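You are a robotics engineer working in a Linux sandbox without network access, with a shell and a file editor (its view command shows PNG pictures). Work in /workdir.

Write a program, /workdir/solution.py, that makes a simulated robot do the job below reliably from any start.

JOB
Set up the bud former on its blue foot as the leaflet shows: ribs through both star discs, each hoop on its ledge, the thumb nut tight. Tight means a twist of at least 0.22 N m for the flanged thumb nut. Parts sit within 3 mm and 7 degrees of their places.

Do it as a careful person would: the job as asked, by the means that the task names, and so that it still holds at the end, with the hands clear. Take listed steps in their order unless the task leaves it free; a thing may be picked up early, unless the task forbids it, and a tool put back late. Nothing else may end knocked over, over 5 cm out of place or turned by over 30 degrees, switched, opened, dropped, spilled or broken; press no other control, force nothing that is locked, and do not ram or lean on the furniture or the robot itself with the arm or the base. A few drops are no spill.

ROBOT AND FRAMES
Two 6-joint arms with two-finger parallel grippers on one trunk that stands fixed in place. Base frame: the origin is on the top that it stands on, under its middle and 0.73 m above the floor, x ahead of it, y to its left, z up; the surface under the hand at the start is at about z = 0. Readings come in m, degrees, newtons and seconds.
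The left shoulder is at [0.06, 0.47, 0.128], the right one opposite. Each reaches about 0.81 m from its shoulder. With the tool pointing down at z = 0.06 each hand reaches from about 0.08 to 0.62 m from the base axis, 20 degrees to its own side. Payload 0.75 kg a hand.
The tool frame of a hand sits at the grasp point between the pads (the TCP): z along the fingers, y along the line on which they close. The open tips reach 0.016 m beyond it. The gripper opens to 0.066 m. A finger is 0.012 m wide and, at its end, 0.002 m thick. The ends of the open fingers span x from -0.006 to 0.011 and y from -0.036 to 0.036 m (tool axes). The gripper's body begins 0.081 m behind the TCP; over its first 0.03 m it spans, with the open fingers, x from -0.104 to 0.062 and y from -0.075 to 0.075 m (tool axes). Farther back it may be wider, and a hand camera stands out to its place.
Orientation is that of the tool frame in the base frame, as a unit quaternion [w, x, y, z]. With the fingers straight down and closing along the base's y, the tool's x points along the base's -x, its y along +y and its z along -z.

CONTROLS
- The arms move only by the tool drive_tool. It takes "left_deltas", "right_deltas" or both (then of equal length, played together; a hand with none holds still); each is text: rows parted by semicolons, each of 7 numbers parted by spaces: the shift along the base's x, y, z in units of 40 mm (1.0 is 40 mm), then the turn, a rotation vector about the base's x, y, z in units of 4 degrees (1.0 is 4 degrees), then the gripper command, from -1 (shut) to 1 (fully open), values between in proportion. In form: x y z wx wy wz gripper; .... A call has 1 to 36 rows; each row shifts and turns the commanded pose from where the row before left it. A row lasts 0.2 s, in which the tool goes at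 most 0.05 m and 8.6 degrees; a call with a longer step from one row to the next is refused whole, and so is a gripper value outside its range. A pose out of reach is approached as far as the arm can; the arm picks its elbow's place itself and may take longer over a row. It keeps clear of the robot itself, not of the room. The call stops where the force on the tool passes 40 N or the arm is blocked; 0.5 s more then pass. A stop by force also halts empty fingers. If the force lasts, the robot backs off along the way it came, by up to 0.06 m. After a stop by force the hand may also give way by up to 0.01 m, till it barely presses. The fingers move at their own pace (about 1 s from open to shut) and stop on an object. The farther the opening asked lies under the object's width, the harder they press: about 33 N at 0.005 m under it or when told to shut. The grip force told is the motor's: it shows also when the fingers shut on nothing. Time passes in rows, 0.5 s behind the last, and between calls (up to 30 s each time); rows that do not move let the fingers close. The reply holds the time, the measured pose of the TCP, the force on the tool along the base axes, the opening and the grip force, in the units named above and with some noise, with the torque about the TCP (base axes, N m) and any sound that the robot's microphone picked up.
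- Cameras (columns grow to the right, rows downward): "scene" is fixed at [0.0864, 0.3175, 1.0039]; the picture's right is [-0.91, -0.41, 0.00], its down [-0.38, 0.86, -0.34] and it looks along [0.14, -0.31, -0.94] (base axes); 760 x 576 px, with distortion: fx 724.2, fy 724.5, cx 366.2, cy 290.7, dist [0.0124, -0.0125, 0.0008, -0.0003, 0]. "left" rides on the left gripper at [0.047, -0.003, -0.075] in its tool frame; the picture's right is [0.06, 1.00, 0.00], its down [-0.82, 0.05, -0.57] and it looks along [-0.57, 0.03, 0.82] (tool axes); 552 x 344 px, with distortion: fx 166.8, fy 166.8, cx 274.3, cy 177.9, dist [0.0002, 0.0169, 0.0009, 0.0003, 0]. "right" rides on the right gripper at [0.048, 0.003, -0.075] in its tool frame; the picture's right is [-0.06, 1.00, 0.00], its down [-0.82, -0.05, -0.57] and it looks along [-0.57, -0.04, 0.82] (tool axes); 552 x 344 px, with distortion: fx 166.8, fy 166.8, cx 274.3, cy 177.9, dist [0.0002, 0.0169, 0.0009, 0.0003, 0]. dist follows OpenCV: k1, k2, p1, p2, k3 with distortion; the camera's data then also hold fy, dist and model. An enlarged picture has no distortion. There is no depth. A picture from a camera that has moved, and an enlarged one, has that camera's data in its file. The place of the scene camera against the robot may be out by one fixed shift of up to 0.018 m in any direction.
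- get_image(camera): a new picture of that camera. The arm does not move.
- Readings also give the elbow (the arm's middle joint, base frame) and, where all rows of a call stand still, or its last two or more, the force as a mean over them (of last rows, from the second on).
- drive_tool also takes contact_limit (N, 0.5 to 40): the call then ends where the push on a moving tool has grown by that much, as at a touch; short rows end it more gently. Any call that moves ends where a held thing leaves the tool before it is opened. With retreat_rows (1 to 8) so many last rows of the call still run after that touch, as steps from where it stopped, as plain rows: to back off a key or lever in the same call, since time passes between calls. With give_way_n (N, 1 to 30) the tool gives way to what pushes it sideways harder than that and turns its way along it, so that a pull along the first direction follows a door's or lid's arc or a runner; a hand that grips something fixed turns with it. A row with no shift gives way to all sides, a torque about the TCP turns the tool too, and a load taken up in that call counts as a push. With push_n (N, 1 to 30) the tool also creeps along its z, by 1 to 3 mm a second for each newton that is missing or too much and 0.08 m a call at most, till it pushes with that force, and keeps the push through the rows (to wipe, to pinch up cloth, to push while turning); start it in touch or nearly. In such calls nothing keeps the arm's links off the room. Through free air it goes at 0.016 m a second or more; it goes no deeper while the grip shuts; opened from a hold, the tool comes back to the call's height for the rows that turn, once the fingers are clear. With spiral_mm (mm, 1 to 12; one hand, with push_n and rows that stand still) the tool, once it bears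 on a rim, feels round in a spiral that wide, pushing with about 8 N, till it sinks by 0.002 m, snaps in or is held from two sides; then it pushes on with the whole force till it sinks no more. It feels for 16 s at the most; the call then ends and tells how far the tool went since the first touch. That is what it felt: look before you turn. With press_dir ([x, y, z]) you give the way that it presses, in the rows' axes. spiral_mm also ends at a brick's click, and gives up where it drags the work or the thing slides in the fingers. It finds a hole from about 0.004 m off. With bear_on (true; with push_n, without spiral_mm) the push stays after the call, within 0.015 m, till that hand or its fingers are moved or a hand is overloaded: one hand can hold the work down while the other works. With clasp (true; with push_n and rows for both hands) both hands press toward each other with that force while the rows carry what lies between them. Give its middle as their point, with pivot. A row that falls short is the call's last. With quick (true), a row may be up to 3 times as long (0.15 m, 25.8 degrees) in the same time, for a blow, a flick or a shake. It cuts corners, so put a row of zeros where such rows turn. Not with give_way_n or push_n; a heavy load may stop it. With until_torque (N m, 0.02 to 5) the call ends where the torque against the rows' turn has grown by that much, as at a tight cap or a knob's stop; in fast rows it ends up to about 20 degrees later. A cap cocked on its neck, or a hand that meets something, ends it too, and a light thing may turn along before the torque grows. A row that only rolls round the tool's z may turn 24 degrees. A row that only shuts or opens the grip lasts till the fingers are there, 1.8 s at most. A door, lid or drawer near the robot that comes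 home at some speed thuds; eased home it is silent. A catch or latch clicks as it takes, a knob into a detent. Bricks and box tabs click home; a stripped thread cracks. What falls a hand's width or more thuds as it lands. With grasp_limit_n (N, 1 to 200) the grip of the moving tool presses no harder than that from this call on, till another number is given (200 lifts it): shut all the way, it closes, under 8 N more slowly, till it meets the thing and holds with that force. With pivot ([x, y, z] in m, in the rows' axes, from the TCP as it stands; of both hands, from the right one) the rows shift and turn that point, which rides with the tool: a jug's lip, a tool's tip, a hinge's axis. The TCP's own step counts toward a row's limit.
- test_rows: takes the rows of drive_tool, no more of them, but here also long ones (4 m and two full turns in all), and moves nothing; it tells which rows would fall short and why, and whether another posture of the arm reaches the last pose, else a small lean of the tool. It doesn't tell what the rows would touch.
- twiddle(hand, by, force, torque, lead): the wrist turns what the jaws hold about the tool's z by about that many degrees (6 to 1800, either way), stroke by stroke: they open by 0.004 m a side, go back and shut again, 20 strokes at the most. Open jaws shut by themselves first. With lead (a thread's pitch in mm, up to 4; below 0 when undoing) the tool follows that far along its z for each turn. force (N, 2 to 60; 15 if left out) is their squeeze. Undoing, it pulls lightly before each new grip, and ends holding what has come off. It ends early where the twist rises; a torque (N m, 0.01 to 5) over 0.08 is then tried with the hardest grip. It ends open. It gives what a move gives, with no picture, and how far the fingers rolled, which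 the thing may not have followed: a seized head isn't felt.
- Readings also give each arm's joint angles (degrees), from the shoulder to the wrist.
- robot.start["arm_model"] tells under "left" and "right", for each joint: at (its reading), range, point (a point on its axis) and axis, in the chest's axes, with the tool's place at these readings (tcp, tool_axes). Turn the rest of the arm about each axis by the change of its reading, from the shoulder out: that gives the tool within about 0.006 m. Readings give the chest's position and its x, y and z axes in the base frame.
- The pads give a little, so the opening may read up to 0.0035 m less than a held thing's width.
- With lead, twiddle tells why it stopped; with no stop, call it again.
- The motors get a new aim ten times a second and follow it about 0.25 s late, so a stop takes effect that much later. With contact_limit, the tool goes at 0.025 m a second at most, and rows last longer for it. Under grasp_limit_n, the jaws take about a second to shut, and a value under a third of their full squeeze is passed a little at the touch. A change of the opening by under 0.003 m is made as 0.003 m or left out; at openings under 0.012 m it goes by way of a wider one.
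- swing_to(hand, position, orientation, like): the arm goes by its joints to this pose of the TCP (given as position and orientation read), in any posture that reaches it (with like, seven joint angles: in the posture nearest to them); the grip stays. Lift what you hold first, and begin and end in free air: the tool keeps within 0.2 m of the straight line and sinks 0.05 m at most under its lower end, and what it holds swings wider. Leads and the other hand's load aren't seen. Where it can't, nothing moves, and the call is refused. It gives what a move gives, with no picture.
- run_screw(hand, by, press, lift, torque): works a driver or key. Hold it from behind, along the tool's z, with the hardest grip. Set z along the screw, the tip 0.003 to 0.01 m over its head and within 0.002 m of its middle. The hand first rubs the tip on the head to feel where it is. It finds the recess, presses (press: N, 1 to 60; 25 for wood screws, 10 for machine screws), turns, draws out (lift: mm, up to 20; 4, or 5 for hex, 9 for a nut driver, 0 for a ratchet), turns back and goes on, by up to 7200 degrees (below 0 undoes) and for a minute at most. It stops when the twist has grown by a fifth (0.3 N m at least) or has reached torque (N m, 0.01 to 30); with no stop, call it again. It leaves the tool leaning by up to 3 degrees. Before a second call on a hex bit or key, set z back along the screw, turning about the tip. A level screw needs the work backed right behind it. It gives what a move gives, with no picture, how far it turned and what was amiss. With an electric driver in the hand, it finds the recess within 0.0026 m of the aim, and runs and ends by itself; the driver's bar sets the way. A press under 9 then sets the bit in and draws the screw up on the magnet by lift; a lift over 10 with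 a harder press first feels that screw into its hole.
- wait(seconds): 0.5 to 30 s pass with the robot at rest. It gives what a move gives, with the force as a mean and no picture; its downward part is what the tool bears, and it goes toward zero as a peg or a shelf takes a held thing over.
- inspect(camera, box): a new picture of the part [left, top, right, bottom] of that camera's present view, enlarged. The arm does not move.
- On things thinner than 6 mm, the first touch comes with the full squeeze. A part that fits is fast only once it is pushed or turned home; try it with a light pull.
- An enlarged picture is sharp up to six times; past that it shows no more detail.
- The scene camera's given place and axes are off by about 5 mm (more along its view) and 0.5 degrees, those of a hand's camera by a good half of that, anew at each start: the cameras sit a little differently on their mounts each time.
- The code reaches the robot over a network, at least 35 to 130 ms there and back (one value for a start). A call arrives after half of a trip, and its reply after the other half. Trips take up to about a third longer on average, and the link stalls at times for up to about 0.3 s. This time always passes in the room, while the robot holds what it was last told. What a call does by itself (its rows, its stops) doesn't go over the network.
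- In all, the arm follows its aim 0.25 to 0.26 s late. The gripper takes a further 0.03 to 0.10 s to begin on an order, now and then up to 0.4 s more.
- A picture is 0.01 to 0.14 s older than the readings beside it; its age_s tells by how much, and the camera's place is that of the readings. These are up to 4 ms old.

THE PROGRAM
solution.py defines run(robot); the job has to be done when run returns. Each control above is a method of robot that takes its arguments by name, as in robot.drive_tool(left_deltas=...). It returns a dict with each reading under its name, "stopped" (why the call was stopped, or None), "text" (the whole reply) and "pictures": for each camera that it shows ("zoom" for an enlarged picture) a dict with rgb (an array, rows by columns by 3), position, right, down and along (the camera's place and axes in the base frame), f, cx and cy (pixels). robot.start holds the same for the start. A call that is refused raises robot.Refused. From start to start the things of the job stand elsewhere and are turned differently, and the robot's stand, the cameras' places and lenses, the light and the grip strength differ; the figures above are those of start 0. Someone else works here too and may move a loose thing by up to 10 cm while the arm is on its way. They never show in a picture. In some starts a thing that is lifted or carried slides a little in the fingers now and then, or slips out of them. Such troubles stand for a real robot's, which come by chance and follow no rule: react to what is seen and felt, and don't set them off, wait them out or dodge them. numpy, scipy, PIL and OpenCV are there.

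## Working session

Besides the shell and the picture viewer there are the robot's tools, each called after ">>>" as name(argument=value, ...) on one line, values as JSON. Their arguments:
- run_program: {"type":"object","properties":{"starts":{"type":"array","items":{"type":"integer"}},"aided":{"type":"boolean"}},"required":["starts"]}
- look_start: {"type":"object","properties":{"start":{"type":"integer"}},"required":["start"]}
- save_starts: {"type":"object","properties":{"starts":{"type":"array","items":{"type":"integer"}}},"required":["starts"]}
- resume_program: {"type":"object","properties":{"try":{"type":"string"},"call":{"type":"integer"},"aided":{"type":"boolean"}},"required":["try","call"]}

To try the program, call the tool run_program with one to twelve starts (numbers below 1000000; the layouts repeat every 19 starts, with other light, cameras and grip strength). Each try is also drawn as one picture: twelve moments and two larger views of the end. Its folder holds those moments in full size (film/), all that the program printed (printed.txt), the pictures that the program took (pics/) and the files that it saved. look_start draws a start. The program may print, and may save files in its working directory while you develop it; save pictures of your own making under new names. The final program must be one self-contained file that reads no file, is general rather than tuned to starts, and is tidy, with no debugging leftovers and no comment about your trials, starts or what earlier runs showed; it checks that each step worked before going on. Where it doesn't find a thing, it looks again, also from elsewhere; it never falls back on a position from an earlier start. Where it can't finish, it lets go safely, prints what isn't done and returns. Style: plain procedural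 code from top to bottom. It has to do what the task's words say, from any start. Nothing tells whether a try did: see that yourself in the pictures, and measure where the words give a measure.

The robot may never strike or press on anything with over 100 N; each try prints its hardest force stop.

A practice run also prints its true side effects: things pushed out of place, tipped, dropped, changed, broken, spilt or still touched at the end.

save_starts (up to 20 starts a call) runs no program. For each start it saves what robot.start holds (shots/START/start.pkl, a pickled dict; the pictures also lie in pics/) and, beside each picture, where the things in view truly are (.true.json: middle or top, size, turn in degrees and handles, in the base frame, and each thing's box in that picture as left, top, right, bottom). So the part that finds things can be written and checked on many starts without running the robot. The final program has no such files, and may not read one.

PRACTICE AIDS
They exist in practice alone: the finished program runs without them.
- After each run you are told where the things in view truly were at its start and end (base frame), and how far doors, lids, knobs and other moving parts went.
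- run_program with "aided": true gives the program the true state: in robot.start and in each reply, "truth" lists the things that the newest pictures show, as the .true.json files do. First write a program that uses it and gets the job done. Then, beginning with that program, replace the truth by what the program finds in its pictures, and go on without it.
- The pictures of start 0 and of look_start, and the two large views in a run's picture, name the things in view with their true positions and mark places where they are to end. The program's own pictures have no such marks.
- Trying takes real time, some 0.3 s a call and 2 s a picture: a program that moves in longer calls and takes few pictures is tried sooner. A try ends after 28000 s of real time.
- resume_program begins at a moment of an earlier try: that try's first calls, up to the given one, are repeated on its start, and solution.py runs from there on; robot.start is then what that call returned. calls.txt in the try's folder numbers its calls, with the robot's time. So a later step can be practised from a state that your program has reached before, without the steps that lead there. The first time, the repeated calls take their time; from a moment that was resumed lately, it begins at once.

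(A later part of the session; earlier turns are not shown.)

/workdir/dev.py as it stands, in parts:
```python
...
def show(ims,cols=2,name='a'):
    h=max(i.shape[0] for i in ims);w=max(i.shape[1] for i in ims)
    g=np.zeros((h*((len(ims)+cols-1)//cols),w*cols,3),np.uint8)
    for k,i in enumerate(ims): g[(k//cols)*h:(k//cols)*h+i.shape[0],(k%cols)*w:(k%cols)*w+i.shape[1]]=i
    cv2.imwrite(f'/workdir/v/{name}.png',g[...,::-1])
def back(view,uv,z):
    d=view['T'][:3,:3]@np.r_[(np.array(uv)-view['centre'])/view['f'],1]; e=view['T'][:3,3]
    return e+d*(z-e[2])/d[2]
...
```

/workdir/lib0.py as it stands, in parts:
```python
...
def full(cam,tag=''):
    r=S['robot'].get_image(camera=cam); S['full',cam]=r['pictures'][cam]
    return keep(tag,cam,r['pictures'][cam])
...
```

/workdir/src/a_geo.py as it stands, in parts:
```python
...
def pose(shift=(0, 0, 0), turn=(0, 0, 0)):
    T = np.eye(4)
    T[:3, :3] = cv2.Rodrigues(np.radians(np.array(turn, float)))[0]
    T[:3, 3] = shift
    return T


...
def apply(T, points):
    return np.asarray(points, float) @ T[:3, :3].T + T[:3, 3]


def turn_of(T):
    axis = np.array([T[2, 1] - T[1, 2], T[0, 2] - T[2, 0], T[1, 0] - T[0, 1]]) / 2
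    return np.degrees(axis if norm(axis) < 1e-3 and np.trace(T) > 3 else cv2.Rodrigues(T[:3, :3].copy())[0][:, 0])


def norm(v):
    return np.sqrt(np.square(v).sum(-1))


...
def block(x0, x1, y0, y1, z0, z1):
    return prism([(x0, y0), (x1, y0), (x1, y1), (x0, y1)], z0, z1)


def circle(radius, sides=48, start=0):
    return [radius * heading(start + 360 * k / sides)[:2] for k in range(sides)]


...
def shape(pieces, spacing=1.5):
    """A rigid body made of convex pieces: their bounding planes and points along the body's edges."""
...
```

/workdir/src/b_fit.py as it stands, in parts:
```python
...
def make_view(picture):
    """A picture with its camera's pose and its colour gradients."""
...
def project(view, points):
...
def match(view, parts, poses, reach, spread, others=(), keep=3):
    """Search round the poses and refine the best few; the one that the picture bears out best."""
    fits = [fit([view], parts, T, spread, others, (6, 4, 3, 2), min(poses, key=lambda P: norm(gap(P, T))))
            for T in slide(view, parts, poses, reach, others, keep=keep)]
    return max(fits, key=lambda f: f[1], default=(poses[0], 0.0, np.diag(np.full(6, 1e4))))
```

```bash
cd /workdir && for s in 2 17; do grep -v '^go' runs/009_start$s/log.txt | grep -E '^-?0|STOP' | cut -c1-200; done; grep -A3 STOP runs/009_start2/log.txt | cut -c1-300; cat > t11.py <<'E'
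from dev import *
ims=[]
for j in range(6):
    im=np.full((300,300,3),255,np.uint8)
    cv2.line(im,(150,0),(150,300),(180,180,180)); cv2.line(im,(0,150),(300,150),(180,180,180))
    db=np.array([.25,.8,.4,.3,.4,.35])[j]; sc=150/(3.5*db)
    for a in np.arange(-3,3.1,.5):
        cv2.line(im,(int(150+a*sc),145),(int(150+a*sc),155),(0,0,0)); cv2.line(im,(145,int(150+a*sc)),(155,int(150+a*sc)),(0,0,0))
    for s in (2,17):
        D=pickle.load(open(f'runs/009_start{s}/data.pkl','rb'))
        for h in ('left','right'):
            Q=np.array([d[2][h][1]-d[2][h][0] for d in D]); m=Q.mean(0)
            if j==0: print(s,h,m)
            for k in range(1,len(D)):
                u=D[k][3][j]-(Q[k-1,j]-m[j]); dq=Q[k,j]-Q[k-1,j]
                col={(2,'left'):(255,0,0),(2,'right'):(0,160,0),(17,'left'):(0,0,255),(17,'right'):(200,120,0)}[s,h]
                cv2.circle(im,(int(150+u*sc),int(150-dq*sc)),2,col,-1 if D[k][0]=='p3' else 1)
    ims.append(cv2.resize(im,None,fx=1.4,fy=1.4))
show(ims,3)
E
python3 t11.py
```

```text
0.06 [0.1694, -0.0618, 0.068] [0.47, 1.41, 4.87] [-0.31, 0.15, -0.02]
0.04 [0.1695, -0.0613, 0.0472] [0.71, 2.08, 4.7] [-0.31, 0.17, -0.02]
0.03 [0.1695, -0.0613, 0.0376] [0.96, 1.62, 5.02] [-0.28, 0.12, -0.01]
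0.025 [0.1693, -0.0614, 0.033] [0.62, 1.67, 5.1] [-0.34, 0.15, -0.02]
0.02 [0.1693, -0.0615, 0.0282] [0.45, 1.76, 4.99] [-0.32, 0.13, 0.01]
0.016 [0.1693, -0.0621, 0.0237] [0.25, 1.98, 4.78] [-0.29, 0.13, -0.01]
0.012 [0.1696, -0.0613, 0.02] [0.53, 1.31, 4.86] [-0.35, 0.15, 0.01]
0.008 [0.1696, -0.0615, 0.0177] [-0.33, 0.95, 10.33] [-0.56, -0.16, -0.14]
0.004 [0.1697, -0.0613, 0.0177] [-1.52, -1.39, 19.46] [-0.84, -0.35, -0.31]
0 [0.1698, -0.0613, 0.0178] [-2.28, -4.2, 24.59] [-0.98, -0.5, -0.4]
-0.004 [0.1698, -0.0612, 0.0178] [-4.04, -8.26, 32.54] [-1.29, -0.66, -0.54]
STOP clock: 198.8
-0.008 [0.17, -0.0611, 0.0179] [-4.41, -12.93, 38.28] [0.29, -0.05, -0.07]
-0.012 [0.1701, -0.0607, 0.0179] [-0.92, -2.61, 3.14] [-0.29, 0.16, -0.06]
-0.008 [0.1701, -0.0611, 0.0178] [-0.55, -2.03, -0.84] [0.32, -0.03, -0.06]
0 [0.1695, -0.0637, 0.0184] [-0.95, -3.06, -5.69] [0.34, -0.05, -0.05]
0.008 [0.1694, -0.0647, 0.0227] [0.21, -0.14, -7.39] [0.32, -0.04, 0.01]
0.016 [0.1696, -0.0638, 0.0308] [-0.13, 0.34, -7.16] [0.3, -0.08, 0.01]
0.024 [0.1696, -0.0638, 0.0384] [-0.2, -0.25, -7.32] [0.32, -0.08, 0.03]
0.032 [0.1699, -0.0622, 0.0462] [-0.1, 0.06, -7.28] [0.32, -0.08, 0.01]
0.1 [0.1706, -0.0615, 0.1145] [0.66, 0.57, -6.54] [0.32, -0.12, -0.03]
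0.06 [0.1687, -0.0624, 0.0667] [0.83, 1.31, 4.31] [-0.32, 0.13, -0.02]
0.04 [0.1685, -0.0626, 0.0472] [-0.02, 1.63, 4.84] [-0.3, 0.11, -0.04]
0.03 [0.1686, -0.0619, 0.0371] [0.9, 1.84, 5.04] [-0.3, 0.17, -0.02]
0.025 [0.1686, -0.0627, 0.0328] [1.2, 1.34, 4.58] [-0.3, 0.1, 0.0]
0.02 [0.1685, -0.0629, 0.0277] [0.7, 1.76, 4.8] [-0.29, 0.13, -0.03]
0.016 [0.1683, -0.0629, 0.0239] [0.25, 1.71, 4.78] [-0.31, 0.11, -0.03]
0.012 [0.1679, -0.0639, 0.0198] [0.77, 1.71, 4.66] [-0.31, 0.13, -0.03]
0.008 [0.1681, -0.064, 0.0185] [-0.15, -2.43, 12.46] [-0.4, 0.53, 0.19]
0.004 [0.168, -0.0637, 0.0185] [-0.33, -4.63, 20.74] [-0.52, 0.81, 0.34]
0 [0.1679, -0.0636, 0.0186] [-0.6, -8.43, 27.68] [-0.62, 1.14, 0.5]
-0.004 [0.1679, -0.0631, 0.0187] [-2.18, -15.41, 35.96] [-0.77, 1.41, 0.71]
STOP clock: 192.6
-0.008 [0.1682, -0.0632, 0.0188] None [0.32, -0.12, 0.05]
-0.012 [0.1681, -0.0633, 0.0188] [-0.88, -3.59, 6.5] [-0.22, 0.36, 0.11]
-0.008 [0.1682, -0.0633, 0.0189] [-0.66, -4.47, -0.63] [0.32, 0.01, -0.04]
0 [0.1675, -0.0664, 0.0191] [-0.63, -2.71, -5.45] [0.29, 0.0, -0.04]
0.008 [0.1671, -0.067, 0.024] [0.35, -0.61, -7.2] [0.32, -0.04, 0.0]
0.016 [0.1674, -0.0669, 0.0317] [-0.01, -0.1, -6.92] [0.33, -0.07, 0.0]
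0.024 [0.1673, -0.0663, 0.0398] [0.42, -0.04, -6.95] [0.29, -0.05, -0.05]
0.032 [0.1675, -0.066, 0.0474] [-0.27, -0.29, -7.18] [0.31, -0.09, -0.01]
0.1 [0.1672, -0.0642, 0.1161] [0.81, 0.51, -5.79] [0.29, -0.12, 0.03]
STOP clock: 198.8
left_position: [0.3014, 0.2966, 0.2703]
left_orientation: [-0.005, 0.003, 1.0, 0.006]
left_contact_force: [1.5, -0.4, 1.8]
2 left [ 0.09  1.02 -0.7  -0.31  0.91  0.22]
2 right [-0.33  0.59 -0.61  0.58  1.3  -0.65]
17 left [ 0.19  0.85  0.12 -0.43  0.43  0.34]
17 right [-0.33  0.43 -0.39  0.6   1.25 -0.5 ]
```

View /workdir/v/a.png

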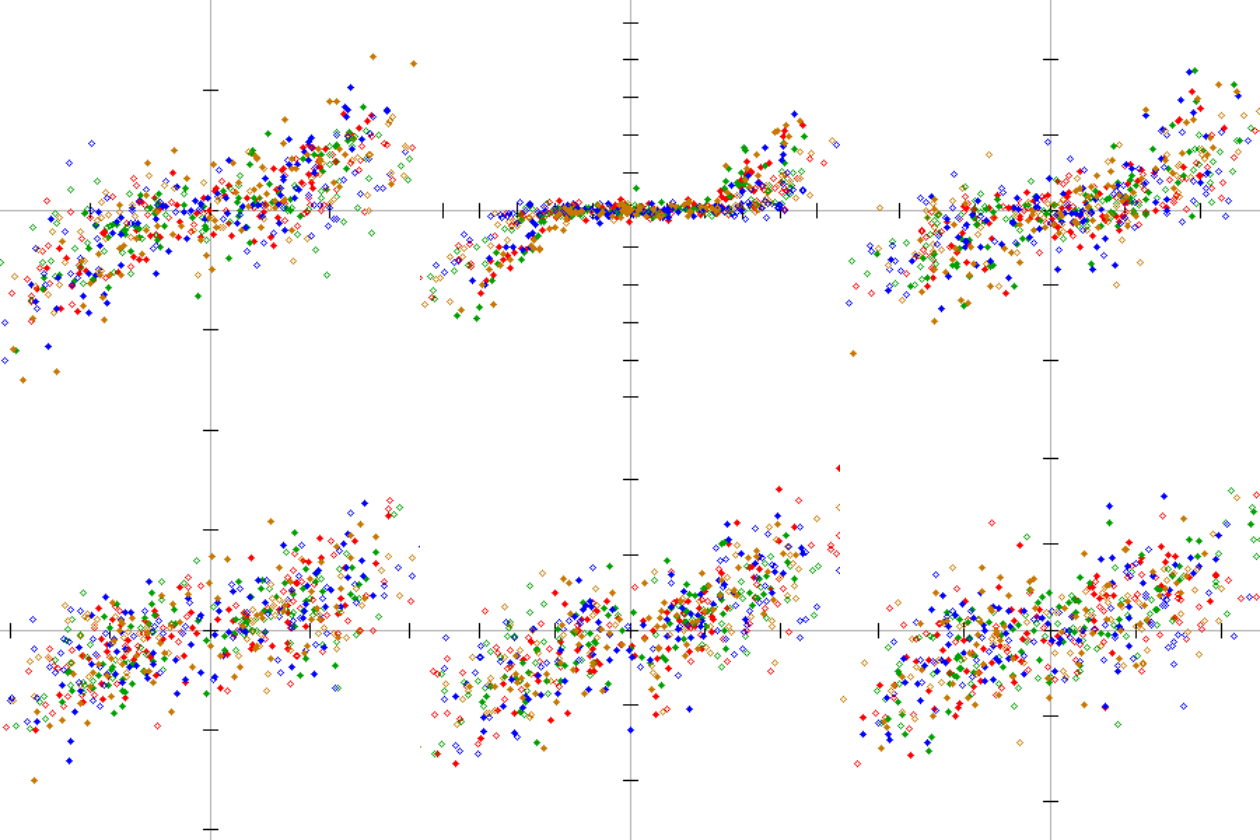

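```bash
cd /workdir && cat > t12.py <<'E'
from dev import *
I=np.eye(4)
def card(p):
    a=np.radians(p['lean']); u=np.array([np.sin(a),0,np.cos(a)])*p['L']; n=np.array([np.cos(a),0,-np.sin(a)])*1.0
    return [np.array([[0,y,0]+u*k+n*m for y in(-p['W'],p['W']) for k in(0,1) for m in(0,1)])]
ims=[];items=[]
for s in (1,4,7,9,11):
    st=pickle.load(open(f'shots/{s}/start.pkl','rb')); v=make_view(st['pictures']['scene'])
    rgb=v['rgb'].astype(float); m=((rgb.min(2)>0.72*np.percentile(rgb.min(2),97))).astype(np.uint8)
    m=cv2.morphologyEx(m,cv2.MORPH_CLOSE,np.ones((5,5)))
    n,lab,stt,cen=cv2.connectedComponentsWithStats(m); c=project(v,np.array([650,50,120.]))
    k=max(range(1,n),key=lambda k:stt[k,4]/(1+norm(cen[k]-c)/30)**2)
    hull=cv2.convexHull(np.argwhere(lab==k)[:,::-1].astype(np.int32)); quad=cv2.approxPolyDP(hull,6,True)[:,0]
    print(s,quad.tolist(),[back(v,q,0)[:2].round().tolist() for q in quad])
    im=v['rgb'].copy(); cv2.polylines(im,[quad],True,(0,255,0)); ims.append(im[60:460,300:])
show(ims,3)
E
python3 t12.py
```

```text
1 [[554, 340], [491, 288], [451, 175], [470, 134], [621, 226]] [[513.0, -277.0], [527.0, -75.0], [758.0, 271.0], [930.0, 356.0], [933.0, -165.0]]
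4 [[742, 242], [606, 415], [408, 255], [565, 117]] [[1016.0, 82.0], [512.0, -226.0], [401.0, 253.0], [1002.0, 698.0]]
7 [[568, 292], [528, 293], [433, 137], [414, 83], [432, 32], [651, 128], [620, 232]] [[523.0, -237.0], [478.0, -183.0], [725.0, 187.0], [854.0, 328.0], [1047.0, 412.0], [1030.0, -159.0], [711.0, -244.0]]
9 [[554, 313], [454, 235], [447, 160], [477, 99], [627, 198]] [[594.0, -301.0], [595.0, 13.0], [773.0, 213.0], [1017.0, 336.0], [1012.0, -187.0]]
11 [[571, 344], [502, 306], [476, 167], [492, 133], [642, 219]] [[546.0, -260.0], [515.0, -86.0], [859.0, 356.0], [1021.0, 458.0], [1025.0, -75.0]]
```

View /workdir/v/a.png

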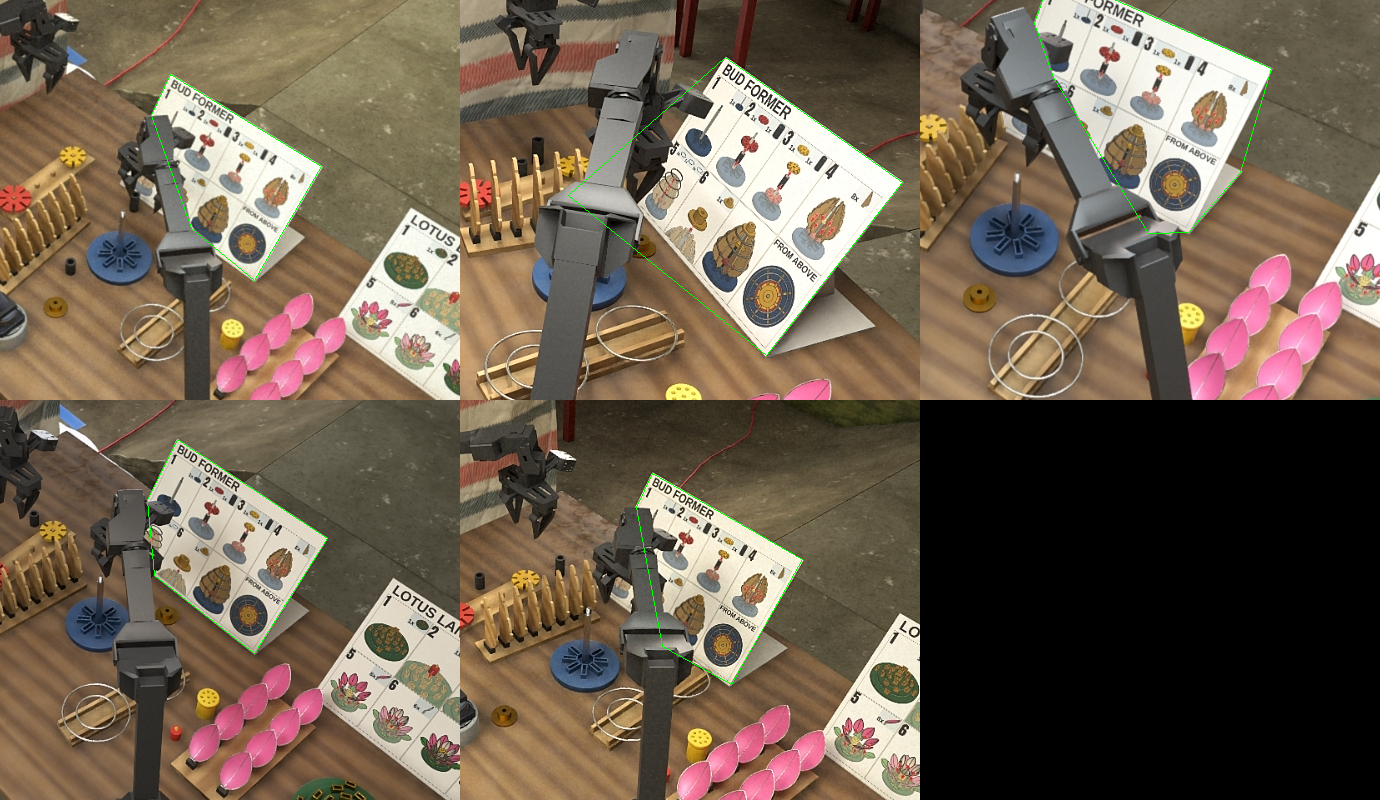

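```bash
cd /workdir && cat > t12.py <<'E'
from dev import *
from scipy.optimize import least_squares
I=np.eye(4)
obs={1:[(554,340),(621,226),(470,134)],4:[(606,415),(742,242),(565,117)],9:[(554,313),(627,198),(477,99)],11:[(571,344),(642,219),(492,133)]}
V={s:make_view(pickle.load(open(f'shots/{s}/start.pkl','rb'))['pictures']['scene']) for s in range(19)}
def res(x):
    W,L,a=x[:3]; u=np.array([np.sin(np.radians(a)),0,np.cos(np.radians(a))])*L
    return np.concatenate([(project(V[s],apply(pose((x[3+3*k],x[4+3*k],0),(0,0,x[5+3*k])),[[0,-W,0],u+[0,-W,0],u+[0,W,0]]))-obs[s]).ravel() for k,s in enumerate(obs)])
so=least_squares(res,[200,300,25]+[540,0,0]*4); print(so.x,so.fun)
W,L,a=so.x[:3]
card=shape([apply(pose(turn=(0,a,0)),block(0,1,-W,W,0,L))],8)
for s in range(19):
    v=V[s]; T,sh,C=match(v,[(card,I)],[pose((x,y,0),(0,0,yaw)) for x in(560,) for y in (-40,40) for yaw in range(-12,13,2)],60,(40,60,3,.5,.5,6))
    rgb=v['rgb'].astype(int); m=((rgb[...,2]-rgb[...,0]>25)&(rgb[...,2]>rgb[...,1]+10)).astype(np.uint8)
    P=np.argwhere(m)[:,::-1]; B=np.array([back(v,p,14) for p in P[::5]]); B=B[(B[:,0]>200)&(B[:,0]<480)&(abs(B[:,1])<200)]
    print(s,T[:3,3],turn_of(T),round(sh,2))
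E
python3 t12.py
```

```text
[211.93 300.1   30.51 512.37 -64.26   0.41 508.78 -13.91   0.88 597.28 -88.25  -0.52 542.26 -46.6    0.53] [ 0.09 -0.49 -0.42 -0.03  0.38  0.77 -0.05  0.11  0.15  0.37 -0.13 -0.94  0.29 -0.56 -0.68 -0.02  0.46  0.87 -0.91  0.13  1.43  0.16 -0.67 -0.72]
0 [521.71  36.91   4.7 ] [ 0.14  0.62 -0.81] 0.81
1 [516.96 -65.86  -1.32] [-0.24  0.11 -0.16] 0.76
2 [521.54 -42.94  -5.88] [ 0.1  -1.19 -0.35] 0.85
3 [585.77 -35.42  10.96] [-0.08  1.07  0.62] 0.99
4 [503.18 -21.04   4.97] [-0.52  0.18  0.44] 0.94
5 [ 538.35 -127.27    2.94] [-0.24 -0.23 -1.35] 0.72
6 [513.02  20.86   2.43] [-0.19  0.69  0.32] 0.95
7 [541.69 -25.25  -1.68] [-0.05  0.14 -2.17] 0.79
8 [505.39  26.3   15.3 ] [0.27 0.75 0.11] 0.87
9 [599.21 -87.78   1.84] [ 0.82 -0.38  0.32] 0.83
10 [561.92  10.49  13.25] [-0.25  0.98  0.63] 0.98
11 [541.33 -46.4    1.34] [ 0.11 -0.06  0.1 ] 0.79
12 [489.32  55.58   1.55] [0.49 0.09 2.9 ] 0.82
13 [522.18 -74.69   0.07] [0.06 0.1  0.53] 0.85
14 [543.32 -88.43   3.24] [ 0.51 -0.19  1.13] 0.86
15 [514.76 -25.84   6.49] [ 0.42  0.57 -0.16] 0.94
16 [590.59  30.23  10.4 ] [-0.2   0.79 -0.05] 0.91
17 [520.07 -26.2    8.86] [-0.17  0.75  0.35] 0.89
18 [582.04 -35.78   5.71] [-0.4  -0.28  0.79] 0.76
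```

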